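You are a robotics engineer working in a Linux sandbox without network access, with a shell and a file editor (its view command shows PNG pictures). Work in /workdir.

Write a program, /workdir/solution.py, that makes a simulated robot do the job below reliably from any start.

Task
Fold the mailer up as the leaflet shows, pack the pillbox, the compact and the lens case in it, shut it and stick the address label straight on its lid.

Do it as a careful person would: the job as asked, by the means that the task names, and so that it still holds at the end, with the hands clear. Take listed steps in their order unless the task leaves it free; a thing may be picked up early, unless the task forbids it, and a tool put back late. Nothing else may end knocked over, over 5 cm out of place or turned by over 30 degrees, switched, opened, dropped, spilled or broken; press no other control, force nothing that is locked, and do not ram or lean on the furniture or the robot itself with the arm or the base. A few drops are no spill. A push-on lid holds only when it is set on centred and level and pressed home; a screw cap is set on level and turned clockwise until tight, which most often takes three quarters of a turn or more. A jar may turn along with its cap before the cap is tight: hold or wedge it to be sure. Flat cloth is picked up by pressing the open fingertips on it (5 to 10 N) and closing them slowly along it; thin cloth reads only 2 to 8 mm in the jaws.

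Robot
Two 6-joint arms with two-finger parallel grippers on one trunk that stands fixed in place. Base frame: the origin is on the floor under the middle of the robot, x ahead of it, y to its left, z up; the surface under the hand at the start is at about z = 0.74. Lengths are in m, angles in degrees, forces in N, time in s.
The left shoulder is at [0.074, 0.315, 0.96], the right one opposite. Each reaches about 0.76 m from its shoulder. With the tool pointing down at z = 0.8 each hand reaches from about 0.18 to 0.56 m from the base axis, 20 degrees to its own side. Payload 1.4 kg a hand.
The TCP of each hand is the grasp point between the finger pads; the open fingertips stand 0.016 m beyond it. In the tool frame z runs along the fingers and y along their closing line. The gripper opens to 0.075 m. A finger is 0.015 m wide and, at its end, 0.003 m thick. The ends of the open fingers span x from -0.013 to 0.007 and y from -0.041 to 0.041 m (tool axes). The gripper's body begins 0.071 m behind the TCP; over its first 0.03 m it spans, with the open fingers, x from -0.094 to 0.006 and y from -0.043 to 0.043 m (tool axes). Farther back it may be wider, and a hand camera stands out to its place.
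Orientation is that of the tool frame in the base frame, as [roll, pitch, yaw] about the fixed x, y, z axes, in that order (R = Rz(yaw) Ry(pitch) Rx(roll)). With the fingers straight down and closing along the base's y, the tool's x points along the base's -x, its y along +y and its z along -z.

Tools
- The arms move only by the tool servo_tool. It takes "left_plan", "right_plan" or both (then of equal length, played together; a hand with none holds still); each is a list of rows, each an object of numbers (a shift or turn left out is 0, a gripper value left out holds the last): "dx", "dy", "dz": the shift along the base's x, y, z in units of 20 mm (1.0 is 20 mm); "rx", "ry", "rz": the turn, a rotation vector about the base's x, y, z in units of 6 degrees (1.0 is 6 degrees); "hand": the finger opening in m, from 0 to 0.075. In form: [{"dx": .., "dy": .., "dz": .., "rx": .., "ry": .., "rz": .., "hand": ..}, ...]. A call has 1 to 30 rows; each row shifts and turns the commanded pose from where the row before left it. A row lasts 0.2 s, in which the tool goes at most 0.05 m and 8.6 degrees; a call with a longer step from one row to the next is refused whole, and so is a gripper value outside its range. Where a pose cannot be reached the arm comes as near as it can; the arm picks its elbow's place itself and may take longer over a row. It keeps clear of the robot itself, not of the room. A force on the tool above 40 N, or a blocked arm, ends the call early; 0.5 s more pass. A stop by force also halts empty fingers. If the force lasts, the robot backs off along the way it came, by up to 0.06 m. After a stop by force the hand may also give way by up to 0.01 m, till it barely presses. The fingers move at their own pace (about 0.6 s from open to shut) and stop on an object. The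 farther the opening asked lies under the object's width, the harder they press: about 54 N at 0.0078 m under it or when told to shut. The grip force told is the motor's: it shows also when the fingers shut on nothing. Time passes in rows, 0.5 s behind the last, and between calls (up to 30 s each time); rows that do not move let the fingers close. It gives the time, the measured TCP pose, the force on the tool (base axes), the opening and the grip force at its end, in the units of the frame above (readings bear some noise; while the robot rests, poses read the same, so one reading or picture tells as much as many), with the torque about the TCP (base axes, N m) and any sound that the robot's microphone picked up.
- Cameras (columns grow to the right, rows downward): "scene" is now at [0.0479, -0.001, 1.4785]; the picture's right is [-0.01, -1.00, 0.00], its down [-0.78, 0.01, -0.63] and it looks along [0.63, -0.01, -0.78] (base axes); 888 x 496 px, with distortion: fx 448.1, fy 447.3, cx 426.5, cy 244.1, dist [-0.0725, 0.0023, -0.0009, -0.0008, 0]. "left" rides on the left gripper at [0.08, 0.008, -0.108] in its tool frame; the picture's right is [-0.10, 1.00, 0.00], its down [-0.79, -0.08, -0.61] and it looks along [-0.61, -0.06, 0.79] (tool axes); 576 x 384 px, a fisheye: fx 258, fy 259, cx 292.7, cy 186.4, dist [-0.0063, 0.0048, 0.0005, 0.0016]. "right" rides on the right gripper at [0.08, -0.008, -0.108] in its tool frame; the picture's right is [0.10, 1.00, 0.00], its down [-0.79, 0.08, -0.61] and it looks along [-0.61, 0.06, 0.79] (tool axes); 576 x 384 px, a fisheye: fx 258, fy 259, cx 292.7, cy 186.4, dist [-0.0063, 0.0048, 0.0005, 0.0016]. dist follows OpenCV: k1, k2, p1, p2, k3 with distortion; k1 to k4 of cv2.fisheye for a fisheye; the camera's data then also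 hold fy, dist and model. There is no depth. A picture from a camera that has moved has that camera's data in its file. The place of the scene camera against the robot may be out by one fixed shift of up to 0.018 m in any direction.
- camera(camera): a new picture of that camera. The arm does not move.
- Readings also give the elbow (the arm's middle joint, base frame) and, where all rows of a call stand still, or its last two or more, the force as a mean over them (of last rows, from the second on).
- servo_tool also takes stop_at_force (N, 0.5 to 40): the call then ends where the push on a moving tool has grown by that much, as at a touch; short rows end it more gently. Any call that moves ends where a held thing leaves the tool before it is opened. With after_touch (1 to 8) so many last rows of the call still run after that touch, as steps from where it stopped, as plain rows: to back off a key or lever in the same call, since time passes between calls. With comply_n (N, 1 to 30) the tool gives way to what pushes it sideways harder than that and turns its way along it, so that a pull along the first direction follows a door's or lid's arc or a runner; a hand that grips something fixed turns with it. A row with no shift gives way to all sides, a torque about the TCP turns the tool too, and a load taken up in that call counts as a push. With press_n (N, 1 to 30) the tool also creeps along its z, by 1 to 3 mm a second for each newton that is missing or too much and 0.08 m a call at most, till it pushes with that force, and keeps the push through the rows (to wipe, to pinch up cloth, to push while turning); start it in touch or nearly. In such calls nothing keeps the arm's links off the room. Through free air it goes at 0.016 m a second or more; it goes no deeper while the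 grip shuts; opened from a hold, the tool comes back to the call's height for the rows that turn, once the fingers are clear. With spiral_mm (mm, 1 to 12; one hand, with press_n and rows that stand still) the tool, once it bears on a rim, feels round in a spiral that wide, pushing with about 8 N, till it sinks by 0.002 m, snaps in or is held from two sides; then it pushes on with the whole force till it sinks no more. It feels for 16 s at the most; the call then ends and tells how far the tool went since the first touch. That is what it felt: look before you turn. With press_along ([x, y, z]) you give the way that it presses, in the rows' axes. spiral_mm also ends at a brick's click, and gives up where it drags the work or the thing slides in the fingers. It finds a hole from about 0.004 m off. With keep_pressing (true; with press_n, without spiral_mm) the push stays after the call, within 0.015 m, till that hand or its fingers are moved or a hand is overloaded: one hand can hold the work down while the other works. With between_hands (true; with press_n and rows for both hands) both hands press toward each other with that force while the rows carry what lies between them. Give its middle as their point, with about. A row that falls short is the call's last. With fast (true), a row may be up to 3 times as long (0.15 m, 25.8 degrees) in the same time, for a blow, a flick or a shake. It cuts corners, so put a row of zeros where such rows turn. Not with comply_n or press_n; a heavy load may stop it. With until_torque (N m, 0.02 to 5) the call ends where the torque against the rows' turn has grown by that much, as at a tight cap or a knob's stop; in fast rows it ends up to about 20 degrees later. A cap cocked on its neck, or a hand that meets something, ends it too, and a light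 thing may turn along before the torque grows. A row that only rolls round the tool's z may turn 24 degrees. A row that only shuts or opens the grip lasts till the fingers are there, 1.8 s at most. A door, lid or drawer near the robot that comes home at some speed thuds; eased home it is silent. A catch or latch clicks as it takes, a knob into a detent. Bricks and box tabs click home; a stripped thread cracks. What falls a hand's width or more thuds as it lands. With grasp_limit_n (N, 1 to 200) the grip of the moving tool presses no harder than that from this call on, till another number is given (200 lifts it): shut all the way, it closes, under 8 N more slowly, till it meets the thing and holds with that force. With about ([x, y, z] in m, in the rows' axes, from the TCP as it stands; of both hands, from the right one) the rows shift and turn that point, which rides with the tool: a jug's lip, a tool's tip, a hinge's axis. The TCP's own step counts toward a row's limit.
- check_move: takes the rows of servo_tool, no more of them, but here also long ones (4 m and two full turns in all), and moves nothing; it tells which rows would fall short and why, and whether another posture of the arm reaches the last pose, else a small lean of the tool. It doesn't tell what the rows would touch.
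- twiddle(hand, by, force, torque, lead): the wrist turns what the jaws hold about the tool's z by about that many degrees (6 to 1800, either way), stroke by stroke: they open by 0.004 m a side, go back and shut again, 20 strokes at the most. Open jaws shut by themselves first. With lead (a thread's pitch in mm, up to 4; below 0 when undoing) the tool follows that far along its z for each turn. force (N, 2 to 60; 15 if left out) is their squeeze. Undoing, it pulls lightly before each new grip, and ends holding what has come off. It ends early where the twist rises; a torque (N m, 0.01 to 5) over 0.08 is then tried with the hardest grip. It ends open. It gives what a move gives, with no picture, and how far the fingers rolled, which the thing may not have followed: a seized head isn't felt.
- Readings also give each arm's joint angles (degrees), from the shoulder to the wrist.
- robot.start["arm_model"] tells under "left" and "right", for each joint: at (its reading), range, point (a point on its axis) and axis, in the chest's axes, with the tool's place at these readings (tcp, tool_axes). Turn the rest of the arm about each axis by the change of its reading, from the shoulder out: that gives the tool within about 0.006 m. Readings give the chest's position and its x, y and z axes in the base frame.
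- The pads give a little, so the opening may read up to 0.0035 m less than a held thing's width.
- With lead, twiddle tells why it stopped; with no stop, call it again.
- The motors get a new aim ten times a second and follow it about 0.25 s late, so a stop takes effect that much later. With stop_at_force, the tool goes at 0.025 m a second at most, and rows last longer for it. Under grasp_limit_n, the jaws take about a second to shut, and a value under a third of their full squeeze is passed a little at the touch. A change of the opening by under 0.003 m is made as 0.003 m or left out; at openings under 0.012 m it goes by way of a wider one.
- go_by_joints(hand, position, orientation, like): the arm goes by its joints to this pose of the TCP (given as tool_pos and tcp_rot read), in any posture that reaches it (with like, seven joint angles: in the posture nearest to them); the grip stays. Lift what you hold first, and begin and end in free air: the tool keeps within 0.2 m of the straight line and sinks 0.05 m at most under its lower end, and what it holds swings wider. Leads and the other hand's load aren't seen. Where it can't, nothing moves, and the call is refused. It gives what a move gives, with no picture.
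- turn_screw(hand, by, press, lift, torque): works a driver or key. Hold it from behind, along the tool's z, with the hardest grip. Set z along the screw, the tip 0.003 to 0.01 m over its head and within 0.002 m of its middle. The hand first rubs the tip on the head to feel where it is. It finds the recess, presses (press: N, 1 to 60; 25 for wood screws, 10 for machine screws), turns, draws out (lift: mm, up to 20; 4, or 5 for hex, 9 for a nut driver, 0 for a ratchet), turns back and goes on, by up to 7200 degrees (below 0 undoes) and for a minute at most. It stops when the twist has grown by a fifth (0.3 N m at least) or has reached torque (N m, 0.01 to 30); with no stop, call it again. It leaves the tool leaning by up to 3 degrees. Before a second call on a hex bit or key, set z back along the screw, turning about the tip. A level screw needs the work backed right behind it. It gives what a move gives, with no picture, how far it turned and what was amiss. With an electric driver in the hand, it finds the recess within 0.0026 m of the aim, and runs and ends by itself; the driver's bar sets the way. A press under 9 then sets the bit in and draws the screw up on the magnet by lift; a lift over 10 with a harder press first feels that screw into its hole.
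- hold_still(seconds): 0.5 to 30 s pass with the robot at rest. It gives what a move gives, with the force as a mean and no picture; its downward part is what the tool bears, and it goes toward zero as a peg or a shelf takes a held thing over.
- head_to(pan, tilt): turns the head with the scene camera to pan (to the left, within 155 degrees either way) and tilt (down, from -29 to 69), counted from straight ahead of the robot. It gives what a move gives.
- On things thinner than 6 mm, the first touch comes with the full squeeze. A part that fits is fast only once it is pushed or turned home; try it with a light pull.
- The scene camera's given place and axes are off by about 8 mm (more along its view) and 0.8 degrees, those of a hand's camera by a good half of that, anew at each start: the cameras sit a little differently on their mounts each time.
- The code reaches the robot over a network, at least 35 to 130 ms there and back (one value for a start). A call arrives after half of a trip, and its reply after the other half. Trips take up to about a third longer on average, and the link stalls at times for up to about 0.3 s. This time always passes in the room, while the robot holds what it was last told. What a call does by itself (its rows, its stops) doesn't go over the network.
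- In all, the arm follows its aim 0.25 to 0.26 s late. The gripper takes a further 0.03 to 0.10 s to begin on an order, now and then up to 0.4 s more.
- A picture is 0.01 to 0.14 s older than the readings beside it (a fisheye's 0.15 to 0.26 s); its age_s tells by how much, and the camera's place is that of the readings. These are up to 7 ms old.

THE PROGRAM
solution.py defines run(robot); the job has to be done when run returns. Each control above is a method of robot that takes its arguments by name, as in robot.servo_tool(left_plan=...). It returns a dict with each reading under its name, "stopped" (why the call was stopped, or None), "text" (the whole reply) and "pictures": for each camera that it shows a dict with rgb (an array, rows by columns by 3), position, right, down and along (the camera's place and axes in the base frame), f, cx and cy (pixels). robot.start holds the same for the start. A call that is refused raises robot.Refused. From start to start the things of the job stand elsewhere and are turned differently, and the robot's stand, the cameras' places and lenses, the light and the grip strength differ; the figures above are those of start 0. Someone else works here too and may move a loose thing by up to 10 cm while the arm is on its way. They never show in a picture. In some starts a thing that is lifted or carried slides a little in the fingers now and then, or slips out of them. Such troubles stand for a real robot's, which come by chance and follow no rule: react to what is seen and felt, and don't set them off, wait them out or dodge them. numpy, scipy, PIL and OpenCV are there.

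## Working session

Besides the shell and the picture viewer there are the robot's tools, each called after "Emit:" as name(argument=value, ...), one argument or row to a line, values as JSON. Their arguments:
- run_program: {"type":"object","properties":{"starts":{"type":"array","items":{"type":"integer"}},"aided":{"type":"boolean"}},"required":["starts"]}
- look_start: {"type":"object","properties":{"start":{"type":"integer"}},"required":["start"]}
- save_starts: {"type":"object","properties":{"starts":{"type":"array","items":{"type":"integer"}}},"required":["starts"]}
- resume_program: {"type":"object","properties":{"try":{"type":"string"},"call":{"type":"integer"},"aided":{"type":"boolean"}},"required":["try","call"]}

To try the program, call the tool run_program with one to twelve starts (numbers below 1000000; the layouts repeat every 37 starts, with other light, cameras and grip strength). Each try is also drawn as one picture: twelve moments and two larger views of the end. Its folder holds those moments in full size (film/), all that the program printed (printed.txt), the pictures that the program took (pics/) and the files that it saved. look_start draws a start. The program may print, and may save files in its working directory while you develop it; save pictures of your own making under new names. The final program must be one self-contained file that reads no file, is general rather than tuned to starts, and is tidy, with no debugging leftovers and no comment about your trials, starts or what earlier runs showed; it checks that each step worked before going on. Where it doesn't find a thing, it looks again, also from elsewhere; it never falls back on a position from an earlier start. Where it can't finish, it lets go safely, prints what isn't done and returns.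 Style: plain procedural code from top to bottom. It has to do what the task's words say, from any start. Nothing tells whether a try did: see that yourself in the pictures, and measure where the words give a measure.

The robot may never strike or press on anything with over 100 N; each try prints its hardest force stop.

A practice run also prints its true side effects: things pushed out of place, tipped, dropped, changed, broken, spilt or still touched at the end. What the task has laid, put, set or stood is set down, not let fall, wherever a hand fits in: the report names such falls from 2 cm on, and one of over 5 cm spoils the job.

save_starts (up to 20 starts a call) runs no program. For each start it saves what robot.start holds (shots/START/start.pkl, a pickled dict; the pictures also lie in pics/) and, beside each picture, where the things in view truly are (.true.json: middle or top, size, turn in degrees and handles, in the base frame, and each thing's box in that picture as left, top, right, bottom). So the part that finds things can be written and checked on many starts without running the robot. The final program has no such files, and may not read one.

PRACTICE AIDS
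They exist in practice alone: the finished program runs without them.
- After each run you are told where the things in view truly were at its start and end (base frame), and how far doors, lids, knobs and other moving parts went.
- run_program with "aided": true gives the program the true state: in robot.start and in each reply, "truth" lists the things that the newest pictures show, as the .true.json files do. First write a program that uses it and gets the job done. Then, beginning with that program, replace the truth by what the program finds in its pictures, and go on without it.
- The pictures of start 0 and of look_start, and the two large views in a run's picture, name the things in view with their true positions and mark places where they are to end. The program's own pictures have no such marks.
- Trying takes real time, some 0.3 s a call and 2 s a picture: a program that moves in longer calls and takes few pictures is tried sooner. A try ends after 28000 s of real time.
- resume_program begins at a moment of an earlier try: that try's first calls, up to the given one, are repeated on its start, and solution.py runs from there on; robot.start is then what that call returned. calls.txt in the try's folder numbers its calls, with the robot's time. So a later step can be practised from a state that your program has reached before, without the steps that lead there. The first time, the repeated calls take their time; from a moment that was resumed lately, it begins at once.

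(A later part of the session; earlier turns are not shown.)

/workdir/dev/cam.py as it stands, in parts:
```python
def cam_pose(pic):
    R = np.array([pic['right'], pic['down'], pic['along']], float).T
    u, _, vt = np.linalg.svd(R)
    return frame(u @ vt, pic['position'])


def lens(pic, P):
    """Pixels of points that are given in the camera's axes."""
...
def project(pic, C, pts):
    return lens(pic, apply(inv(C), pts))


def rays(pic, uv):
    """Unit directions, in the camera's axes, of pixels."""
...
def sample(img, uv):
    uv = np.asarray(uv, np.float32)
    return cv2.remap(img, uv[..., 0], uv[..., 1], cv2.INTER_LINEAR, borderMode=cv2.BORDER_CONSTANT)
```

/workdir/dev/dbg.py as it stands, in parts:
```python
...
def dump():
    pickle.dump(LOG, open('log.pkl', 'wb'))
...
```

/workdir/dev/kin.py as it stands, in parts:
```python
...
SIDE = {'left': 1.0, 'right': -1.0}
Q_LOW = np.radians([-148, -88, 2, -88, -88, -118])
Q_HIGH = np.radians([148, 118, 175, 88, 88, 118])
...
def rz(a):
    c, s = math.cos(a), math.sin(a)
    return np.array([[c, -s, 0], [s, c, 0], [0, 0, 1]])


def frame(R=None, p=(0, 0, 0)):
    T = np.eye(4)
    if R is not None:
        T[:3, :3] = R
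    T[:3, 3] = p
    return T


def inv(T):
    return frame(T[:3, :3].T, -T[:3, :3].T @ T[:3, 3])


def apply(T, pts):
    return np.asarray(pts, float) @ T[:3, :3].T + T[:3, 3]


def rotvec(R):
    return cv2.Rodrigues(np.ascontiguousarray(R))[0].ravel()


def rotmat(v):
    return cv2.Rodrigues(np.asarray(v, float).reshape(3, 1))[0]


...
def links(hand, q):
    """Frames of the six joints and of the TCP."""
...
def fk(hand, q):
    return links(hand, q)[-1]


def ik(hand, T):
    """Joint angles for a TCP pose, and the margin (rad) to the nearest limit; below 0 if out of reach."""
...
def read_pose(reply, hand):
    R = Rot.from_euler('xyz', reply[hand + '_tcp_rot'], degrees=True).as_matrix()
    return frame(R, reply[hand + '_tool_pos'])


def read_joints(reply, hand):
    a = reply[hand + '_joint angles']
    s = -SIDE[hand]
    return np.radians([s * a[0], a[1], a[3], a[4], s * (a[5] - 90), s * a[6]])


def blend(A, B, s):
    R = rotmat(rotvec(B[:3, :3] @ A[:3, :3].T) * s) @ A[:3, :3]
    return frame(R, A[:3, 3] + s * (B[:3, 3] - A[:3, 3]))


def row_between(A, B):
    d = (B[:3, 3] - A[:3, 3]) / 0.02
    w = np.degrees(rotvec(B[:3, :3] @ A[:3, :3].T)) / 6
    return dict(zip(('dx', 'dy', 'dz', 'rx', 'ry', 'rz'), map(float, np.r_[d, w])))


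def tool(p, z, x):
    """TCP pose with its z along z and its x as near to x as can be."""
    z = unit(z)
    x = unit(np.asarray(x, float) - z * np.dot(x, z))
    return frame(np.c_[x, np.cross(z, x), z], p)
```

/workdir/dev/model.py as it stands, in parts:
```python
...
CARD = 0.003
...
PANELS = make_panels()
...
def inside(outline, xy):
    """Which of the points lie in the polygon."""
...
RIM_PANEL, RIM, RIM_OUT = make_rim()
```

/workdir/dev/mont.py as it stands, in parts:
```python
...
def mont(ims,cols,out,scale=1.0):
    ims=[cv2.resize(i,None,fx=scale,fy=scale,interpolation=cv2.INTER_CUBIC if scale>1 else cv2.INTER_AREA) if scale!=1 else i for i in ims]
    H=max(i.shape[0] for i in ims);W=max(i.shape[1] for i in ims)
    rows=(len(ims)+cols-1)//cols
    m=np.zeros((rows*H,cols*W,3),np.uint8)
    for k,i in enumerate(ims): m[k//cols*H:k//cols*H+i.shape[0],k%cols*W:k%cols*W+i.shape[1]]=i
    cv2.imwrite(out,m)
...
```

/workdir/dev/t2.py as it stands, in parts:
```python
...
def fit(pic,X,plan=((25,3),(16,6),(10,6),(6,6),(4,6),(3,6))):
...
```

```bash
cd /workdir; cat runs/007_start0/log.txt | cut -c1-100 | head -28; cat > dev/t4.py <<'EOF'
import sys;sys.path.append('dev')
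from t2 import *
L=pickle.load(open(sys.argv[1]+'/log.pkl','rb'))
m=[t for t in L[0]['truth'] if t['name']=='mailer'][0]
M=frame(rz(np.radians(m['yaw']+90)),m['centre'][:2]+[0.7415])
RES=[]
for i,e in enumerate(L):
    pic=e['pic'];C=cam_pose(pic)
    X,ok,r,tg,m=fit(pic,inv(C)@M,plan=((25,3),(20,3),(16,6),(10,6),(10,6),(6,6),(4,6),(3,6)))
    Ct=M@inv(X)
    good=ok&(abs(r)<1)
    if e['cam']!='scene':
        T=read_pose(e['r'],e['cam']);Tt=Ct@inv(C)@T
        print(i,e['cam'],good.sum(),ok.sum(),'%.2f'%np.sqrt(np.mean(r[good]**2)),(Tt[:3,3]-T[:3,3])*1000,np.degrees(rotvec(T[:3,:3].T@Tt[:3,:3])),np.degrees(read_joints(e['r'],e['cam'])),(inv(T)@C)[:3,3]*1000)
    else: print(i,'scene',good.sum(),ok.sum(),(Ct[:3,3]-C[:3,3])*1000)
    RES.append((i,e['cam'],X,ok,r,tg,m))
pickle.dump(RES,open('/tmp/res.pkl','wb'))
EOF
python3 dev/t4.py runs/007_start0
```

```text
8 right [ 0.2  0.2 -0.1  0.4  0.1 -0. ] [-2.3  1.  -1.7] [ 1.  1.  1. -1. -1.  1.]
11 right [-0.1 -0.1 -0.2 -0.2 -0.1  0.1] [2.2 0.5 2.1] [ 1.  1. -1.  1.  1. -1.]
13 right [ 0.2  0.9 -0.2  0.3  0.1 -0.2] [-3.  -0.3 -6.6] [ 1. -1.  1. -1. -1.  1.]
21 right [ 0.   0.9 -0.4  0.3  0.2  0.1] [-0.7 -1.  -5.9] [ 0.8 -1.   1.  -1.   0.1 -1. ]
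30 right [-0.1  0.8 -0.1  0.3  0.1 -0.3] [-1.6 -2.5 -7.5] [ 1. -1.  1. -1.  1.  1.]
33 right [ 0.1 -0.6  0.4 -0.7 -0.1 -0.1] [0.8 1.8 3.9] [-1.  1. -1.  1. -1. -1.]
38 right [ 0.   1.1 -0.6  0.6  0.3 -0.1] [-1.3 -2.  -8.9] [ 1. -1.  1. -1.  1. -1.]
42 right [ 0.1  0.3 -1.1 -0.1 -0.2  0.1] [2.8 3.6 2.8] [-1.  1. -1.  1. -1.  1.]
46 right [ 0.1  0.6  0.4 -0.7 -0.1 -0. ] [-1.   0.1 -6.4] [ 1.  1.  1.  1. -1. -1.]
50 right [-0.1  0.9  0.1  0.3 -0.1 -0.1] [-1.9 -3.2 -9.7] [ 1. -1.  1. -1.  1. -1.]
53 right [-0.   0.7 -0.4  0.5  0.1 -0.2] [-0.8 -1.3 -3.9] [-1. -1.  1. -1. -1.  1.]
57 right [-0.  -0.3  0.1 -0.5 -0.2 -0.2] [1.3 1.6 2.6] [ 1.  1. -1.  1.  1.  1.]
61 right [ 0.   0.8 -0.2  0.2 -0.1  0.2] [-2.  -0.9 -6. ] [-1. -1.  1. -1. -1. -1.]
69 right [-0.   0.2  0.6  0.2 -0.2 -0.1] [-2.9 -2.3 -4.4] [-1. -1.  1.  1. -1.  1.]
80 left [-0.   0.6 -1.2  0.5 -0.2  0.2] [ 2.3 -0.6 -0.1] [-1.  1. -1. -1.  1. -1.]
87 left [ 0.2  0.6 -0.1  0.3 -0.3 -0.1] [-0.1  2.9 -4.5] [ 1. -1.  1. -1.  1.  1.]
90 left [-0.1 -0.6  1.  -0.8  0.2  0.3] [ 0.2 -1.   0.9] [ 1.  1. -1.  1. -1. -1.]
96 left [-0.1  0.8 -0.6  0.5 -0.2  0.2] [-0.6  0.1 -5. ] [ 1. -1.  1. -1.  1. -1.]
99 left [-0.   0.4 -0.1 -0.2  0.3 -0.2] [-0.3 -1.2 -2.6] [-1. -1.  1.  1. -1.  1.]
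102 left [ 0.1 -0.2 -0.  -0.  -0.2  0.3] [1.2 1.7 1.4] [ 1.  1. -1.  1.  1. -1.]
108 left [ 0.   0.5 -0.3  0.3  0.3 -0.1] [-0.5 -0.1 -2.6] [-1. -1.  1. -1. -1.  1.]
115 left [ 0.   0.4 -0.2  0.4 -0.2  0.3] [-0.9  1.3 -3.6] [ 1. -1.  1. -1.  1. -1.]
118 left [ 0.   0.  -0.5  0.3 -0.3  0. ] [1.  0.5 1.3] [-1.  1. -1.  1. -1.  1.]
124 left [ 0.1  0.6 -0.1 -0.   0.1 -0.1] [-0.4  1.1 -4.2] [ 1.  -1.   1.  -1.  -0.6  1. ]
127 left [-0.1  0.1 -0.3  0.  -0.3  0.2] [ 0.9 -0.3 -0.2] [ 1.  1. -1.  1.  1. -1.]
130 left [-0.1  0.7 -1.4  0.8  0.2 -0. ] [ 0.2 -1.6  0.3] [-1.  1. -1.  1. -1. -1.]
135 left [-0.1  0.4 -0.2  0.1 -0.3  0.3] [-0.5  0.2 -2.7] [ 1. -1.  1. -1. -1. -1.]
138 left [-0.2 -0.3  0.4 -0.5 -0.  -0.1] [-0.4 -1.4  1. ] [-1.  1. -1.  1.  1.  1.]
0 scene 422 436 [-2.7 -1.2  5.5]
1 right 228 262 0.43 [0.1 0.1 2. ] [1.4 1.5 2.3] [ 24.2  43.1  95.2  13.7 -14.7  70. ] [  79.2   -6.4 -109.2]
2 right 261 277 0.41 [-3.   2.  -2.8] [0.6 1.9 2.3] [26.8 47.  72.4 37.7  8.  45. ] [  79.9   -6.7 -109.1]
3 right 274 317 0.44 [-2.3  0.1 -2.3] [1.6 1.6 2.2] [34.3 45.8 83.1 37.  -1.7 60.8] [  79.7   -6.5 -109.1]
4 right 235 264 0.33 [ -4.9 -17.2  -8.4] [-1.3  0.7  2.4] [ 40.   48.6  69.   47.2   0.4 -72.2] [  79.7   -6.7 -109.3]
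5 right 201 239 0.41 [-0.8  0.9 -0.5] [2.1 1.7 2.9] [ 38.1  48.4  81.5  27.4 -15.7  68.8] [  79.6   -6.2 -109.5]
6 right 207 224 0.38 [-10.1   0.5  -1.2] [1.  1.9 2.9] [ 37.3  56.9  59.6  37.3 -19.3  23.4] [  79.7   -6.6 -109. ]
7 right 175 183 0.38 [ -5.  -14.  -15.6] [-1.3  1.3  2.5] [ 43.1  59.5  65.6  17.5   0.  -56.5] [  79.7   -6.5 -109.2]
8 right 238 266 0.40 [-9.3  0.2 -5.3] [0.6 2.1 1.8] [36.3 64.1 43.7 49.8  5.3 14.9] [  79.4   -6.6 -109.6]
9 right 204 243 0.41 [ -6.4 -11.6   0.9] [-0.1  1.   2.8] [ 37.   60.   57.1  67.3 -19.7 -22. ] [  79.8   -6.7 -109.1]
10 right 190 203 0.34 [ -3.9 -16.4 -12.9] [-1.3  0.8  2.2] [ 44.1  57.8  61.   32.6   7.  -67.4] [  79.7   -6.5 -109.2]
11 right 205 219 0.33 [ -9.4 -11.8  -6.7] [-1.   1.8  2.4] [ 39.2  41.9  88.1  30.9 -23.4 -39.4] [  79.5   -6.1 -109.1]
12 right 255 277 0.46 [-7.2 -3.5 -6.9] [0.7 2.2 2.2] [50.1 55.5 55.  50.2 11.1 15.8] [  79.8   -6.4 -109.1]
13 right 200 220 0.36 [ -7.1 -14.5 -10.2] [-1.3  1.1  2.3] [ 42.2  45.3  83.8  28.7  -7.5 -62.8] [  79.7   -6.8 -109. ]
14 right 237 285 0.39 [-3.6  5.  -3.1] [1.9 1.3 2.2] [39.7 67.5 33.8 66.4 -6.4 61.9] [  79.8   -6.8 -109. ]
15 left 138 194 0.38 [ 6.3 14.5  4.5] [-3.9  2.4 -0.7] [-30.9  55.2  62.1  62.6  19.9 -59. ] [  80.     7.6 -108. ]
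16 left 206 223 0.32 [-0.6  6.2  0.5] [0.6 2.5 1.3] [-40.3  39.4  99.8   7.7  -2.1  48.7] [  80.1    7.8 -108. ]
17 left 202 225 0.39 [-0.1  2.5  8. ] [-1.1  2.2  2. ] [-34.4  63.7  45.7  58.8 -21.2   9.5] [  79.8    8.  -108.3]
18 left 246 266 0.44 [-4.8  9.3 -1.4] [-3.   0.7  1. ] [-20.4  44.4  83.6  26.3  11.2 -56.3] [  80.2    7.7 -107.8]
19 left 282 313 0.42 [-1.6  7.9  3.8] [-2.8  1.2  1.7] [-42.9  33.2  95.2  31.9 -23.  -38. ] [  79.9    8.2 -108. ]
20 left 257 273 0.51 [-3.   8.6  3.8] [-2.6  0.7  1.2] [-20.   64.2  39.7  64.1   5.8 -48.9] [  80.4    7.8 -108.6]
21 left 193 225 0.41 [2.4 6.9 5.7] [0.2 1.8 1.9] [-48.5  41.6  89.7  36.7 -28.4  36. ] [  80.4    8.4 -108.1]
22 left 159 211 0.35 [-4.6  8.6 -3. ] [-3.6  0.6  0.8] [-24.8  51.4  78.9  17.   13.7 -57.5] [  79.9    7.6 -108.1]
23 left 276 320 0.43 [ 7.6 10.6  3.5] [-1.8  1.3 -0.2] [-25.4  63.3  47.5  76.9  29.3  -3.3] [  80.     8.  -108.3]
24 left 202 229 0.44 [-0.3  6.2  2.6] [1.4 1.6 0.4] [-29.3  41.6  87.   38.6  16.   72.5] [  80.     8.2 -108.1]
25 left 249 272 0.38 [7.  7.  5.1] [-1.2  2.1  0.7] [-30.2  50.7  66.2  67.6  19.2  21.1] [  80.     8.  -108.3]
26 left 187 238 0.30 [5.9 4.1 6.8] [-1.1  2.1  1.2] [-42.2  65.8  40.4  74.9 -14.7  14.7] [  80.2    7.8 -108.2]
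27 left 259 281 0.42 [-5.6  9.3 -0.9] [-2.8  0.9  1.6] [-25.3  31.3 112.2   5.8   1.3 -55.3] [  80.     7.9 -107.9]
28 left 252 301 0.41 [ 3.5 11.   2.8] [-3.3  0.5  0.6] [-41.3  51.1  67.5  47.4   3.8 -50.1] [  79.9    7.9 -108.4]
29 scene 423 438 [-2.9 -1.1  5.4]
```

```bash
cd /workdir; cat > dev/t5.py <<'EOF'
import sys;sys.path.append('dev')
from t2 import *
from scipy.optimize import least_squares
np.set_printoptions(precision=2)
L=pickle.load(open(sys.argv[1]+'/log.pkl','rb'));RES=pickle.load(open('/tmp/res.pkl','rb'))
m=[t for t in L[0]['truth'] if t['name']=='mailer'][0]
M0=frame(rz(np.radians(m['yaw']+90)),m['centre'][:2]+[0.7415])
MASS=[(1,1.4,(0,0,0.13)),(2,1.0,(-0.05,0,0.13)),(3,0.45,(0,0,0.06)),(4,0.4,(0,0,0.02)),(5,0.8,(0.01,0,0.075))]
def grav(h,q):
    F=links(h,q);t=np.zeros(6)
    for j,a in enumerate((2,1,1,1,0,2)):
        for i,ms,c in MASS:
            if i>=j: t[j]+=F[j][:3,a]@np.cross(apply(F[i],c)-F[j][:3,3],(0,0,-9.81*ms))
    return t
for h in SIDE:
    D=[]
    for i,c,X,ok,r,tg,mm in RES:
        if c!=h or (ok&(abs(r)<1)).sum()<0.75*ok.sum(): continue
        T=read_pose(L[i]['r'],h);q=ik(h,T)[0]
        D.append((q,X,grav(h,q),L[i]['way'][h],inv(T)@cam_pose(L[i]['pic'])))
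    K0=D[0][4]
    for use in ['d','df','dw','ds','dfw','dfs']:
        def res(p):
            out=[]
            M=M0@frame(rz(p[32]),(p[30],p[31],0))
            K=K0@frame(rotmat(p[9:12]),p[6:9])
            for q,X,g,w,_ in D:
                Tm=fk(h,q+p[:6]+p[12:18]*g*('f' in use)+p[18:24]*w*('w' in use)+p[24:30]*np.tanh(g/0.05)*('s' in use))
                Tt=M@inv(X)@inv(K)
                out+=list((Tt[:3,3]-Tm[:3,3])*1000)+list(np.degrees(rotvec(Tt[:3,:3]@Tm[:3,:3].T))*2)
            return np.r_[out,p[:6]/0.04,p[6:9]/0.004,p[9:12]/0.01,p[12:18]/0.03,p[18:30]/0.03,p[30:32]/0.0004,p[32]/0.005]
        s=least_squares(res,np.zeros(33));r=s.fun[:6*len(D)].reshape(-1,6)
        print(h,use,len(D),'rms',r.std(0),'d',np.degrees(s.x[:6]),'mount',s.x[6:9]*1000,np.degrees(s.x[9:12]))
        for k,a in (('f',12),('w',18),('s',24)):
            if k in use: print('      ',k,np.degrees(s.x[a:a+6]))
EOF
python3 dev/t5.py runs/007_start0
```

```text
left d 13 rms [2.07 1.74 1.45 0.5  0.65 0.57] d [ 0.24  0.68 -0.46  1.54 -0.81  0.93] mount [ 1.4   6.87 -5.11] [0.36 0.61 0.46]
left df 13 rms [1.54 1.86 0.8  0.53 0.63 0.6 ] d [ 0.22  2.03 -0.93  1.83 -1.01  0.85] mount [ 1.25  5.46 -4.09] [0.33 0.42 0.31]
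       f [ 0.   -0.1  -0.06  1.22  0.05 -0.01]
left dw 13 rms [0.8  1.09 0.74 0.56 0.46 0.3 ] d [ 0.3   1.36 -1.91  2.4  -0.87  1.  ] mount [ 1.36  5.98 -5.59] [0.35 0.58 0.45]
       w [-0.25  0.09  0.42 -0.13 -0.12 -0.09]
left ds 13 rms [1.81 1.7  1.34 0.52 0.49 0.58] d [ 0.23  0.45 -0.55  1.74 -0.96  0.79] mount [ 1.28  5.89 -4.34] [0.33 0.48 0.35]
       s [-0.    0.25 -0.31  0.48 -0.02  0.04]
left dfw 13 rms [0.69 1.1  0.63 0.56 0.52 0.31] d [ 0.3   1.86 -1.24  2.41 -0.94  0.99] mount [ 1.3   5.54 -5.22] [0.33 0.51 0.4 ]
       f [ 0.   -0.04 -0.15  0.54  0.32 -0.34]
       w [-0.26  0.11  0.37 -0.06 -0.12 -0.12]
left dfs 13 rms [1.54 1.79 0.84 0.56 0.59 0.6 ] d [ 0.22  1.37 -0.5   1.87 -1.02  0.82] mount [ 1.3   5.54 -4.26] [0.32 0.43 0.31]
       f [-0.   -0.1  -0.1   0.88  0.01 -0.  ]
       s [-0.    0.77 -0.28  0.19 -0.01  0.01]
right d 14 rms [1.31 1.86 1.47 0.55 0.55 0.46] d [-0.82  0.64 -0.12  0.94 -0.45  2.22] mount [ 7.63 -2.62 -4.35] [ 0.56 -0.14 -0.35]
right df 14 rms [1.25 1.89 1.42 0.52 0.46 0.48] d [-0.85 -0.12  1.32  0.9  -0.49  2.21] mount [ 7.72 -3.48 -3.53] [ 0.56 -0.14 -0.35]
       f [-0.    0.05 -0.27  0.56  0.39  0.32]
right dw 14 rms [0.45 0.95 0.7  0.55 0.4  0.49] d [-0.73  0.8  -0.34  0.93 -0.64  1.97] mount [ 7.15 -2.33 -5.38] [ 0.66 -0.22 -0.39]
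       w [-0.28 -0.15 -0.01 -0.11 -0.37 -0.07]
right ds 14 rms [1.16 1.96 1.46 0.51 0.47 0.46] d [-0.83  0.35 -0.09  0.9  -0.44  2.24] mount [ 7.67 -3.08 -3.89] [ 0.58 -0.13 -0.34]
       s [ 0.    0.2  -0.05  0.16  0.03  0.16]
right dfw 14 rms [0.47 0.89 0.67 0.55 0.4  0.49] d [-0.73  0.04  1.07  0.97 -0.66  1.95] mount [ 7.2  -2.51 -5.25] [ 0.66 -0.21 -0.39]
       f [ 0.    0.06 -0.26  0.1   0.31  0.04]
       w [-0.28 -0.18 -0.06 -0.14 -0.35 -0.07]
right dfs 14 rms [1.19 1.93 1.42 0.5  0.45 0.47] d [-0.85 -0.11  0.97  0.92 -0.48  2.21] mount [ 7.78 -3.47 -3.62] [ 0.55 -0.13 -0.34]
       f [ 0.    0.06 -0.32  0.39  0.2  -0.  ]
       s [ 0.   -0.06  0.54  0.13  0.03  0.18]
```

```bash
cd /workdir; cat > dev/t6.py <<'EOF'
import pickle,sys
for f in ['kin','cam','model']: exec(open(f'dev/{f}.py').read())
sys.path.append('dev');from mont import mont
ims=[]
for s in [0,1,2,3,4,33]:
    d=pickle.load(open(f'shots/{s}/start.pkl','rb'))
    for h in SIDE:
        pic=d['pictures'][h];K=inv(read_pose(d,h))@cam_pose(pic)
        if s<2: print(h,K[:3].round(4).tolist())
        im=cv2.resize(pic['rgb'][130:230,185:405,::-1],None,fx=3,fy=3,interpolation=cv2.INTER_CUBIC)
        for y in (-1,1):
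            for x in (0.007,-0.003):
              for yy in (0.0375,0.0405):
                u=(project(pic,K,[x,y*yy,0.016])-(185,130)+0.5)*3
                cv2.circle(im,(int(u[0]),int(u[1])),2,(0,255,0),-1)
        ims.append(im)
mont(ims,3,'/tmp/a.png')
EOF
python3 dev/t6.py
```

```text
left [[-0.0975, -0.787, -0.6092, 0.0802], [0.9952, -0.0776, -0.0591, 0.008], [-0.0008, -0.6121, 0.7908, -0.1084]]
right [[0.0984, -0.7864, -0.6098, 0.0797], [0.9952, 0.0775, 0.0605, -0.0062], [-0.0003, -0.6128, 0.7902, -0.109]]
left [[-0.0968, -0.7864, -0.6101, 0.0801], [0.9953, -0.0766, -0.0593, 0.0076], [-0.0001, -0.613, 0.7901, -0.1081]]
right [[0.0983, -0.7871, -0.6089, 0.0795], [0.9952, 0.0788, 0.0588, -0.0063], [0.0017, -0.6118, 0.791, -0.1093]]
```

View /tmp/a.png

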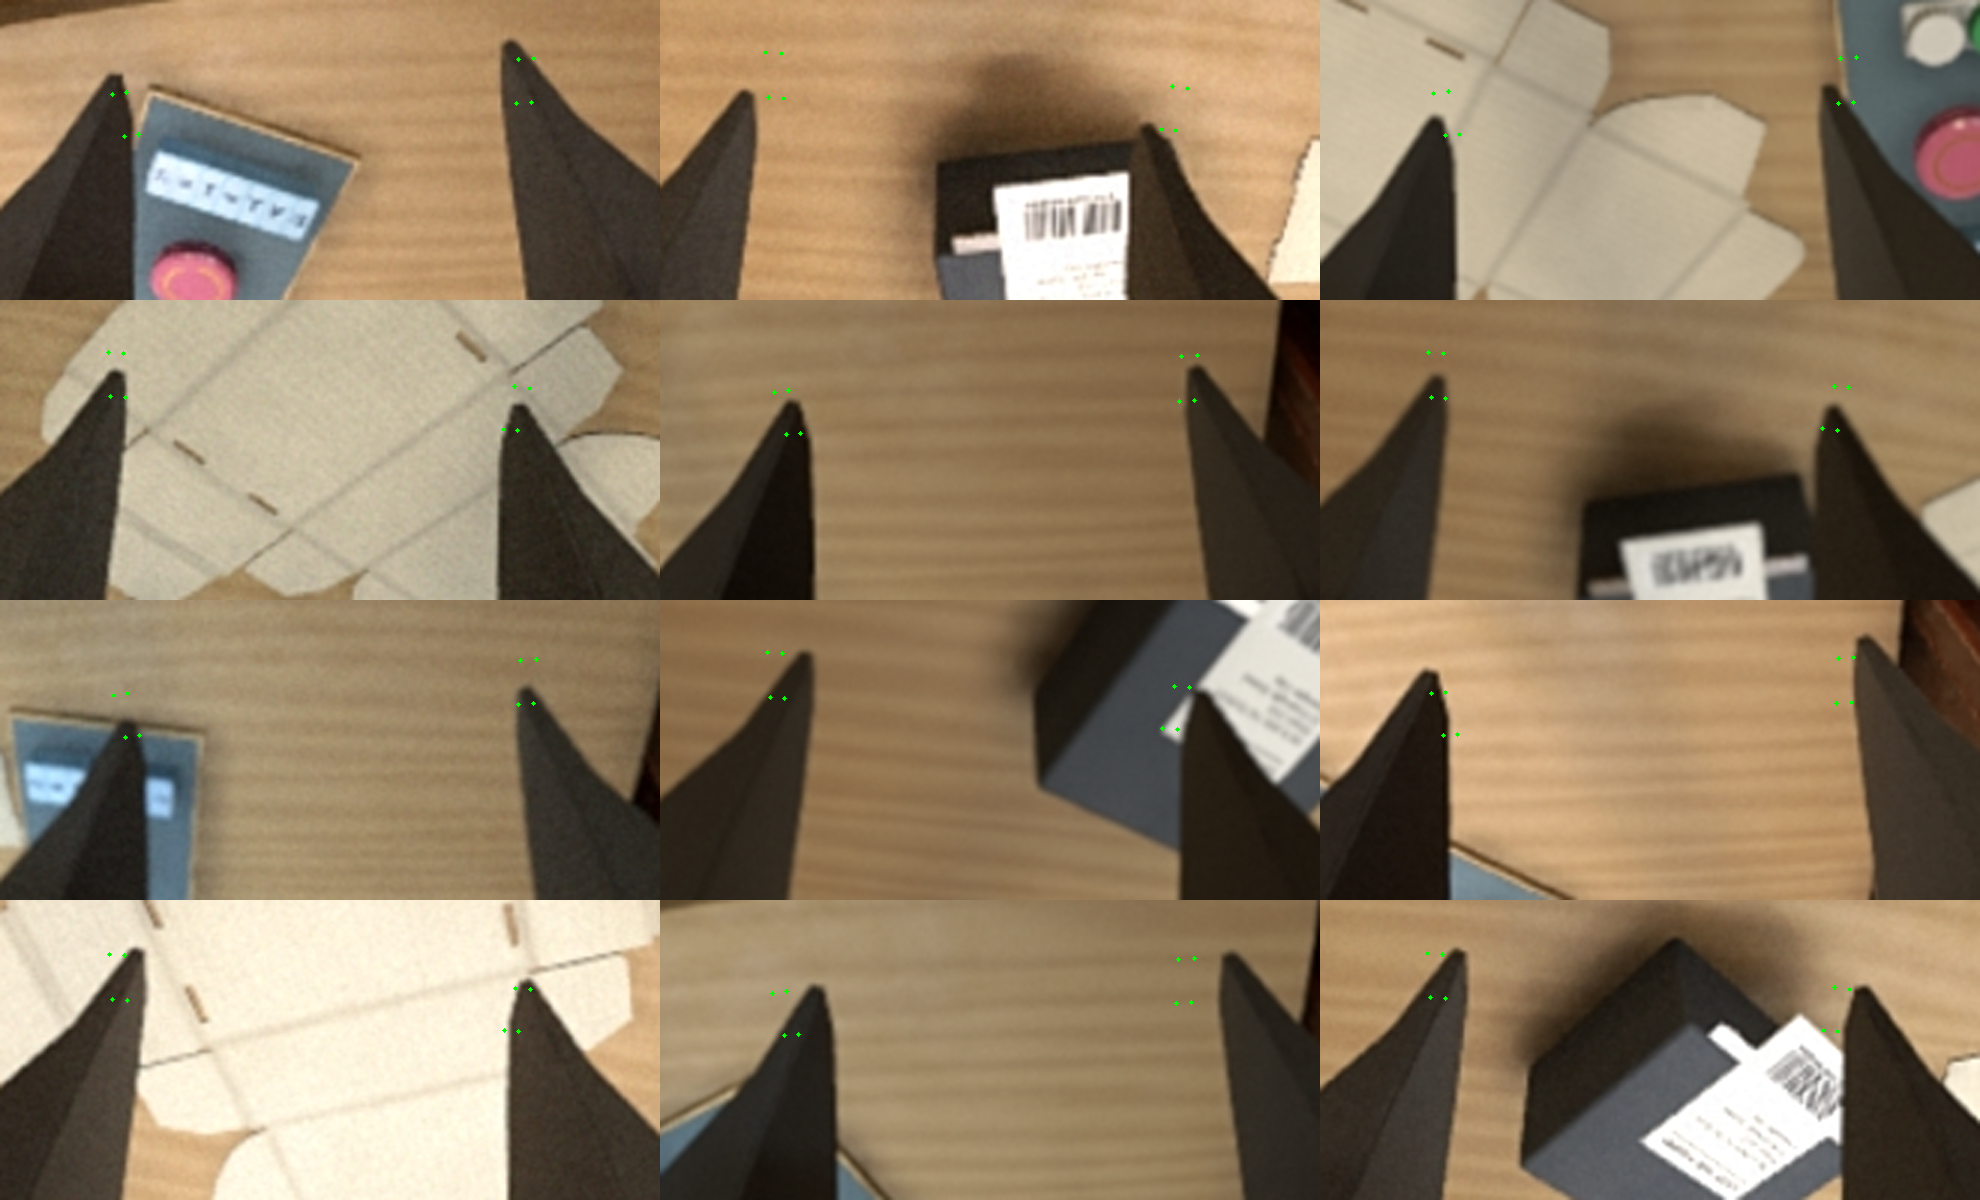

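```bash
cd /workdir; cat > dev/tips.py <<'EOF'


def find_tips(pic):
    """Pixels of the two open fingertips in a hand picture, or None."""
    grey = cv2.GaussianBlur(pic['rgb'].astype(np.float32).mean(2), (0, 0), 0.6)
    found = []
    for x0, x1 in ((185, 275), (315, 405)):
        part = cv2.resize(grey[120:225, x0:x1], None, fx=4, fy=4, interpolation=cv2.INTER_CUBIC)
        dark, light = np.percentile(part[-60:], 10), np.percentile(part, 70)
        _, label = cv2.connectedComponents((part < dark + 0.35 * (light - dark)).astype(np.uint8))
        finger = label == np.bincount(label[-1], minlength=2)[1:].argmax() + 1
        ys, xs = np.nonzero(finger)
        if len(ys) < 4000 or ys.min() < 24:
            return None
        y, x = ys.min(), int(xs[ys <= ys.min() + 3].mean())
        a, b = max(x - 40, 0), x + 40
        light = np.median(part[y - 20:y - 8, a:b])
        dark = np.percentile(part[y + 20:y + 50, a:b], 8)
        ys, xs = np.nonzero(part[y - 12:y + 40, a:b] < (light + dark) / 2)
        if light < 1.6 * dark or not len(ys):
            return None
        top = ys.min()
        if not 20 < np.ptp(xs[(ys > top + 14) & (ys <= top + 24)]) < 46:
            return None
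        u = xs[ys <= top + 16].mean() + a
        found.append(((u + 0.5) / 4 - 0.5 + x0, (top + y - 12) / 4 - 0.5 + 120))
    return np.array(found)
EOF
cat > dev/t6.py <<'EOF'
import pickle,sys
for f in ['kin','cam','model','tips']: exec(open(f'dev/{f}.py').read())
np.set_printoptions(precision=2,suppress=True,linewidth=200)
for h in SIDE:
    A=[];Ks=[]
    for s in range(37):
        d=pickle.load(open(f'shots/{s}/start.pkl','rb'))
        pic=d['pictures'][h];K=inv(read_pose(d,h))@cam_pose(pic);Ks.append(K)
        t=find_tips(pic)
        if t is None: continue
        r=rays(pic,t)@K[:3,:3].T
        P=K[:3,3]+r*((0.016-K[2,3])/r[:,2:])
        A.append(np.r_[P.mean(0)[:2],P[1,1]-P[0,1],P[1,0]-P[0,0]]*1000)
    print(h,len(A),np.mean(A,0),np.median(A,0),np.std(A,0),np.mean(Ks,0)[:3].round(4).tolist())
L=pickle.load(open('runs/007_start0/log.pkl','rb'))
for h in SIDE:
    T=[find_tips(e['pic']) for e in L if e['cam']==h];T=np.array([t.ravel() for t in T if t is not None]);print(len(T),T.mean(0),T.std(0))
EOF
python3 dev/t6.py
```

```text
left 17 [ 6.94 -0.59 79.16  0.07] [ 7.22  0.28 78.96  0.14] [3.66 2.39 2.34 0.55] [[-0.0975, -0.7871, -0.6091, 0.08], [0.9952, -0.0771, -0.0596, 0.0079], [-0.0001, -0.612, 0.7909, -0.1082]]
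right 35 [ 4.81  1.56 79.61 -0.04] [ 4.73  1.18 79.7  -0.04] [3.74 2.4  2.98 0.52] [[0.0976, -0.7871, -0.609, 0.0796], [0.9952, 0.0772, 0.0598, -0.0065], [-0.0, -0.6119, 0.7909, -0.1092]]
14 [222.23 154.18 355.21 143.  ] [0.11 0.2  0.05 0.  ]
13 [212.46 159.67 355.46 164.94] [ 0.07  0.12 19.21 13.77]
```

```bash
cd /workdir; cat > dev/motion.py <<'EOF'


# The joints are springs behind dry friction: how stiff they are, and how far they trail their aim
# when they go down and when they go up.
STIFF = np.array([80.0, 80.0, 80.0, 10.0, 10.0, 10.0])
TRAIL = np.radians([[-0.38, -2.1, -1.1, -1.35, -0.95, -0.72], [0.38, 1.5, 0.75, 1.1, 0.9, 0.72]])
PLAY = np.radians([0.25, 0.05, 0.0, 0.1, 0.2, 0.08])
TIP = 0.016
NO_PUSH = np.zeros(3)

S = {}


class Failed(Exception):
    """A step could not be done."""


def begin(robot):
    S.clear()
    S.update(robot=robot, reply=robot.start)
    for hand in SIDE:
        pose = read_pose(robot.start, hand)
        S[hand] = dict(aim=pose, want=ik(hand, pose)[0], way=np.zeros(6), push=NO_PUSH, trail=TRAIL.copy(),
                       grip=robot.start[hand + '_gripper_width'], offset=np.zeros(6), play=PLAY.copy(),
                       eye=inv(pose) @ cam_pose(robot.start['pictures'][hand]))


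def jacobian(hand, q):
    L = links(hand, q)
    axes = [T[:3, a] for T, a in zip(L, (2, 1, 1, 1, 0, 2))]
    return np.array([np.r_[np.cross(a, L[-1][:3, 3] - T[:3, 3]), a] for a, T in zip(axes, L)]).T


def motor_angles(hand):
    return ik(hand, read_pose(S['reply'], hand))[0]


def joints(hand):
    """The true joint angles, as far as they are known."""
    H = S[hand]
    return motor_angles(hand) + H['offset'] - H['play'] * H['way']


def to_tip(T):
    return T @ frame(None, (0, 0, TIP))


def tip_ik(hand, T):
    return ik(hand, T @ frame(None, (0, 0, -TIP)))


def where(hand):
    """Pose of the point between the fingertips."""
    return to_tip(fk(hand, joints(hand)))


def wanted(hand):
    return to_tip(fk(hand, S[hand]['want']))


def send(rows, **options):
    """rows: hand -> list of (joint angles, opening, push). The aim leads by the friction and the push."""
    aims = {}
    for hand, path in rows.items():
        H = S[hand]
        aims[hand] = [(H['aim'], H['grip'])]
        for q, grip, push in path:
            H['way'] = np.clip(H['way'] + (q - H['want']) / np.radians(0.06), -1, 1)
            lead = H['trail'].mean(0) + H['way'] * (np.diff(H['trail'], axis=0)[0] / 2 + H['play'])
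            lead = lead + jacobian(hand, q)[:3].T @ push / STIFF - H['offset']
            H['aim'] = fk(hand, np.clip(q + lead, Q_LOW + 0.005, Q_HIGH - 0.005))
            H['want'], H['grip'], H['push'] = q, grip, push
            aims[hand].append((H['aim'], grip))
    plans = {hand + '_plan': [] for hand in rows}
    for k in range(len(path)):
        steps = {hand: row_between(a[k][0], a[k + 1][0]) for hand, a in aims.items()}
        size = np.array([list(row.values()) for row in steps.values()])
        parts = int(max(np.linalg.norm(size[:, :3], axis=1).max() / 2.4, np.linalg.norm(size[:, 3:], axis=1).max() / 1.38)) + 1
        for hand, row in steps.items():
            plans[hand + '_plan'] += [dict({n: v / parts for n, v in row.items()}, hand=float(aims[hand][k + 1][1]))] * parts
    for k in range(0, len(plans[hand + '_plan']), 30):
        S['reply'] = S['robot'].servo_tool(**{n: p[k:k + 30] for n, p in plans.items()}, **options)
        if S['reply']['stopped']:
            note('STOPPED', S['reply']['stopped'])
            for hand in rows:
                S[hand].update(aim=read_pose(S['reply'], hand), way=np.zeros(6), push=NO_PUSH)
                S[hand]['want'] = joints(hand)
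            return False
    return True


def move(speed=0.12, rest=1, options=None, **paths):
    """Lead the fingertips through their paths together. A path is a pose or a list of poses, each alone or
    as (pose, opening, push), where None keeps what was; paths of several poses keep step with each other."""
    count = max(len(p) if isinstance(p, list) else 1 for p in paths.values())
    keys = {}
    for hand, path in paths.items():
        H = S[hand]
        keys[hand] = [(wanted(hand), H['grip'], H['push'])]
        for key in path if isinstance(path, list) else [path]:
            key = (key + (None,) * 2)[:3] if isinstance(key, tuple) else (key, None, None)
            keys[hand].append(tuple(old if new is None else new for old, new in zip(keys[hand][-1], key)))
        keys[hand] += [keys[hand][-1]] * (count + 1 - len(keys[hand]))
    rows = {hand: [] for hand in paths}
    for k in range(count):
        n = 1
        for key in keys.values():
            A, B = key[k][0], key[k + 1][0]
            way = max(np.linalg.norm(B[:3, 3] - A[:3, 3]), 0.2 * np.linalg.norm(rotvec(B[:3, :3] @ A[:3, :3].T)))
            n = max(n, math.ceil(way / (0.2 * speed) - 0.01))
        for hand, key in keys.items():
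            (A, g0, f0), (B, g1, f1) = key[k], key[k + 1]
            for i in range(1, n + 1):
                q, margin = tip_ik(hand, blend(A, B, i / n))
                if margin < 0:
                    raise Failed('a place is out of the %s hand\'s reach' % hand + str(np.degrees(q)) + str(B[:3, 3] * 1000))
                rows[hand].append((q, g1, np.asarray(f0) + (np.asarray(f1) - f0) * i / n))
    for path in rows.values():
        path += [path[-1]] * rest
    return send(rows, **(options or {}))


def settle(*hands, within=0.001, tries=4):
    """In free air: learn the friction from what is missing, and close the gap."""
    for _ in range(tries):
        rows = {}
        for hand in hands:
            H = S[hand]
            gap = H['want'] - joints(hand)
            miss = jacobian(hand, H['want']) @ gap
            if np.linalg.norm(miss[:3]) < within and np.linalg.norm(miss[3:]) < 10 * within:
                continue
            for j in np.nonzero(np.abs(gap) > np.radians(0.05))[0]:
                if abs(H['way'][j]) > 0.9:
                    k = int(H['way'][j] > 0)
                    H['trail'][k, j] = np.clip(H['trail'][k, j] + 0.75 * gap[j], TRAIL[k, j] - 0.03, TRAIL[k, j] + 0.03)
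                if gap[j] * H['way'][j] > 0 or abs(gap[j]) > np.radians(0.15):
                    H['way'][j] = np.sign(gap[j])
            rows[hand] = [(H['want'], H['grip'], H['push'])] * 2
        if not rows:
            return
        send(rows)
EOF
cat > dev/flat.py <<'EOF'


OPEN_RIM = np.array([not any(inside(v[3], (p + n * 0.006)[:2]) for v in PANELS.values()) for p, n in zip(RIM, RIM_OUT)])


def nudge(x):
    return frame(rotmat(x[3:6]), x[:3])


def fit_blank(pic, X, reaches=(24, 18, 14, 10, 8, 6, 4, 3)):
    """Refine X, the flat blank's pose in the camera's axes, on its outline. Also gives the number of points that fit."""
    pts, out = RIM[OPEN_RIM] + (0, 0, CARD / 2), RIM_OUT[OPEN_RIM]
    rgb = cv2.GaussianBlur(pic['rgb'].astype(np.float32), (0, 0), 0.7)
    blue = np.log(rgb[..., 2] + 8)
    for reach in reaches:
        P = apply(X, pts)
        uv = lens(pic, P)
        along = lens(pic, apply(X, pts + np.cross(out, (0, 0, 0.001)))) - uv
        across = np.c_[along[:, 1], -along[:, 0]] / (np.linalg.norm(along, axis=1, keepdims=True) + 1e-9)
        across *= np.sign((across * (lens(pic, apply(X, pts + out * 0.001)) - uv)).sum(1))[:, None]
        s = np.arange(-reach - 2, reach + 2.01, 0.5)
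        line = uv[:, None] + across[:, None] * s[None, :, None]
        level, red = sample(blue, line), sample(rgb[..., 0], line)
        drop = level[:, :-4] - level[:, 4:]
        drop[np.minimum(red[:, 4:], red[:, :-4]) < 0.42 * np.percentile(red[:, 0], 70)] = 0
        k = np.clip(drop.argmax(1), 1, drop.shape[1] - 2)
        a, b, c = (drop[np.arange(len(k)), k + d] for d in (-1, 0, 1))
        target = uv + across * (s[2:-2][k] + 0.5 * np.clip((a - c) / (2 * (a - 2 * b + c) - 1e-9), -1, 1))[:, None]
        seen = (b > 0.1) & (a > 0) & (c > 0) & (P[:, 2] > 0.02)
        scale = max(0.5, reach / 6)
        for _ in range(4):
            P = apply(X, pts)
            uv = lens(pic, P)
            miss = ((target - uv) * across).sum(1)
            J = np.stack([((lens(pic, apply(nudge(e), P)) - uv) * across).sum(1) for e in np.eye(6) * 1e-4], 1) / 1e-4
            w = seen / (scale ** 2 + miss ** 2)
            info = J.T @ (J * w[:, None])
            X = nudge(np.linalg.solve(info + np.diag([1e4] * 3 + [400] * 3), J.T @ (w * miss))) @ X
    good = seen & (np.abs(miss) < 1.2)
    return X, int(good.sum()), good.sum() / max(seen.sum(), 1), info


def calibrate(views, tips, box):
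    """Joint offsets, joint play and camera mounts from views of the flat blank. Gives the blank's pose."""
    from scipy.optimize import least_squares
    ends = np.array([(0.0055, -0.0396, TIP), (0.0055, 0.0396, TIP)])

    def unpack(p):
        parts = {hand: p[3 + 18 * i:21 + 18 * i] for i, hand in enumerate(SIDE)}
        return box @ frame(rz(p[2]), (p[0], p[1], 0)), parts

    def misses(p):
        B, parts = unpack(p)
        out = [p[:3] / (0.02, 0.02, 0.05)]
        for hand, x in parts.items():
            eye = S[hand]['eye'] @ nudge(x[12:])
            out += [x[:6] / 0.025, (x[6:12] - PLAY) / 0.002, x[12:] / ([0.005] * 3 + [0.008] * 3)]
            if hand in tips:
                out.append((project(tips[hand][0], eye, ends) - tips[hand][1]).ravel() / 0.4)
            for view in views:
                if view['hand'] == hand:
                    T = to_tip(fk(hand, view['q'] + x[:6] - x[6:12] * view['way']))
                    D = inv(T) @ to_tip(B @ inv(view['X']) @ inv(eye))
                    out += [D[:3, 3] / 0.0008, rotvec(D[:3, :3]) / 0.005]
        return np.concatenate(out)

    fit = least_squares(misses, np.zeros(39), loss='soft_l1', f_scale=2.0, x_scale=0.01, max_nfev=25)
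    B, parts = unpack(fit.x)
    for hand, x in parts.items():
        H = S[hand]
        H['want'] = H['want'] + x[:6] - H['offset']
        H.update(offset=x[:6], play=x[6:12], eye=H['eye'] @ nudge(x[12:]))
        note(hand, 'offset', np.degrees(x[:6]), 'play', np.degrees(x[6:12]) * 10, 'eye', x[12:15] * 1000, np.degrees(x[15:]))
    note('calibration rms', np.sqrt(np.mean(fit.fun ** 2)), B[:3, 3] * 1000)
    return B
EOF
cat > dev/dbg.py <<'EOF'


import pickle, time, os
LOG = []
np.set_printoptions(precision=1, suppress=True, linewidth=200)
def note(*a):
    with open('log.txt', 'a') as f:
        print('%.0f' % S['reply'].get('t', 0), *a, file=f)
def state():
    return {k: (dict(v) if k in SIDE else v) for k, v in S.items() if k not in ('robot', 'reply')}
def snap(c, tag=''):
    p = S['robot'].camera(camera=c)
    LOG.append(dict(cam=c, tag=tag, pic=p['pictures'][c], r={k: v for k, v in S['reply'].items() if k not in ('pictures', 'text')},
                    S=pickle.loads(pickle.dumps(state())), truth=p.get('truth')))
    if p.get('truth'):
        note('  pic', len(LOG) - 1, c, tag, '|', ' '.join('%s=%.0f' % (''.join(w[0] for w in t['name'].split()[1:]), t['now']) for t in p['truth'] if abs(t.get('now', 0)) > 0.7),
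             *[(t['centre'], t['yaw'] + 90, t['tilt']) for t in p['truth'] if t['name'] == 'mailer'])
    return p['pictures'][c]
def dump():
    pickle.dump(LOG, open('log.pkl', 'wb'))
def tell(tag, *hands):
    for h in hands:
        B = inv(S['box'])
        note(tag, h, 'at', (B @ where(h))[:3, 3] * 1000, 'off', B[:3, :3] @ (where(h)[:3, 3] - wanted(h)[:3, 3]) * 1000, 'F', S['reply'][h + '_ft_force'], 'g', S['reply'][h + '_gripper_width'])
def mark(name):
    """Checkpoint for resume_program."""
    S['reply'] = S['robot'].hold_still(seconds=0.5)
    pickle.dump(state(), open('state_%s.pkl' % name, 'wb'))
    note('MARK', name, S['reply']['t'])
EOF
cat > dev/exp5.py <<'EOF'
def run(robot):
    begin(robot)
    try: work()
    except Failed as e: note('FAILED',e)
    dump()
def lean(p,heading,tilt=0,toward=None):
    """heading: where the camera side points (deg); tilt: how far the wrist leans toward `toward` (deg)."""
    a=math.radians(heading); t=math.radians(heading if toward is None else toward)
    R=rotmat(np.array([-math.sin(t),math.cos(t),0])*math.radians(tilt))@tool((0,0,0),(0,0,-1),(math.cos(a),math.sin(a),0))[:3,:3]
    return frame(R,p)
def park(*hands):
    move(**{h:lean((0.27,0.4*SIDE[h],0.93),180) for h in hands})
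def survey(B):
    views=[];tips={}
    for h,s in SIDE.items():
        move(**{h:B@lean((-0.04,0.08*s,0.15),180-30*s)})
        for p,head,tilt,tow in [((-0.0,0.03,0.08),150,10,150),((-0.03,0.02,0.07),80,25,140),((0.02,0.0,0.07),130,35,130),((-0.06,-0.03,0.07),220,15,150),((0.03,0.07,0.07),180,25,90),((-0.07,0.03,0.08),130,10,240)]:
            move(**{h:B@lean((p[0],p[1]*s,p[2]),head*s,tilt,tow*s)},rest=2)
            settle(h,within=0.002,tries=1)
            pic=snap(h,'cal')
            X,n,part,info=fit_blank(pic,inv(fk(h,joints(h))@S[h]['eye'])@B)
            t=find_tips(pic)
            note(h,n,part,t is not None)
            if t is not None: tips.setdefault(h,[]).append(t)
            if n>120 and part>0.7: views.append(dict(hand=h,q=motor_angles(h),way=S[h]['way'].copy(),X=X))
        tips[h]=(pic,np.median(tips[h],0))
        move(**{h:B@lean((-0.04,0.08*s,0.15),180-30*s)})
        park(h)
    return calibrate(views,tips,B)
def work():
    note(os.getcwd(),os.path.exists('/workdir/dev'))
    m=[t for t in S['reply']['truth'] if t['name']=='mailer'][0]
    park('left','right')
    S['box']=B=survey(frame(rz(np.radians(m['yaw']+90)),m['centre'][:2]+[0.7415]))
    mark('cal')
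    hold=lambda z:B@lean((0.02,0.045,z),90,25,110)
    move(left=[(hold(0.1),0.0),hold(0.02)]);settle('left');tell('above','left')
    move(left=[hold(0.0015),(None,None,(0,0,-8))],speed=0.03);tell('hold','left')
    f=lambda x,z,t=0:B@lean((x,-0.04,z),270,20,200)
    move(right=[(f(-0.135,0.1),0.0),f(-0.135,0.015)]);settle('right');tell('above','right')
    move(right=[f(-0.135,-0.0015),(None,None,(0,0,-3))],speed=0.03);tell('table','right')
    snap('right');snap('scene')
    move(right=[f(-0.122,-0.0015),(None,None,(2,0,-2))],speed=0.02);tell('edge','right')
    snap('right')
    for a in (10,20,30,45):
        r=0.063+0.002;a=math.radians(a)
        move(right=(f(-0.0565-r*math.cos(a),-0.0015+r*math.sin(a)),None,(2*math.cos(a),0,0)),speed=0.02);tell('lift','right')
        snap('right')
    snap('scene')
    mark('lift')
EOF
cat > dev/b.sh <<'EOF'
cd /workdir; cat dev/kin.py dev/cam.py dev/model.py dev/tips.py dev/motion.py dev/flat.py dev/dbg.py "$@" > solution.py; python3 -m py_compile solution.py
EOF
sh dev/b.sh dev/exp5.py
cat > dev/fake.py <<'EOF'
import pickle,sys
exec(open('solution.py').read())
B=frame(rz(np.radians(1)),(0.463,0.016,0.7415))
for h,s in SIDE.items():
  for p,head,tilt,tow in [((-0.04,0.08,0.15),150,0,0),((-0.0,0.03,0.08),150,10,150),((-0.03,0.02,0.07),80,25,140),((0.02,0.0,0.07),130,35,130),((-0.06,-0.03,0.07),220,15,150),((0.03,0.07,0.07),180,25,90),((-0.07,0.03,0.08),130,10,240)]:
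    q,m=tip_ik(h,B@lean((p[0],p[1]*s,p[2]),head*s,tilt,tow*s));print(h,np.degrees(q),round(m,2))
EOF
python3 dev/fake.py
```

```text
left [-29.5  45.2  58.2  76.6  -0.   -0.5] 0.2
left [-32.2  51.4  62.3  56.4  -0.6  -3.1] 0.55
left [-40.3  30.6 105.3  19.1  -0.6  58.8] 1.03
left [-31.5  37.7  94.9  13.7   9.9  14.5] 1.22
left [-38.1  37.   92.   36.1  -2.4 -78.8] 0.68
left [-16.   55.7  61.5  55.   23.8 -18.6] 0.58
left [-42.4  51.   65.1  66.3  -9.7   6.4] 0.38
right [32.7 51.5 46.9 81.6 -0.   1.7] 0.11
right [35.2 57.3 51.3 61.4  0.7  4.2] 0.46
right [ 43.2  34.2  99.3  21.5   0.9 -58. ] 1.05
right [ 34.7  41.3  88.5  16.3  -9.3 -13.5] 1.11
right [41.1 41.  85.1 39.1  2.6 79.7] 0.67
right [ 19.5  60.2  52.9  58.4 -23.6  20.3] 0.48
right [45.1 57.  53.9 71.6  9.7 -5.7] 0.29
```

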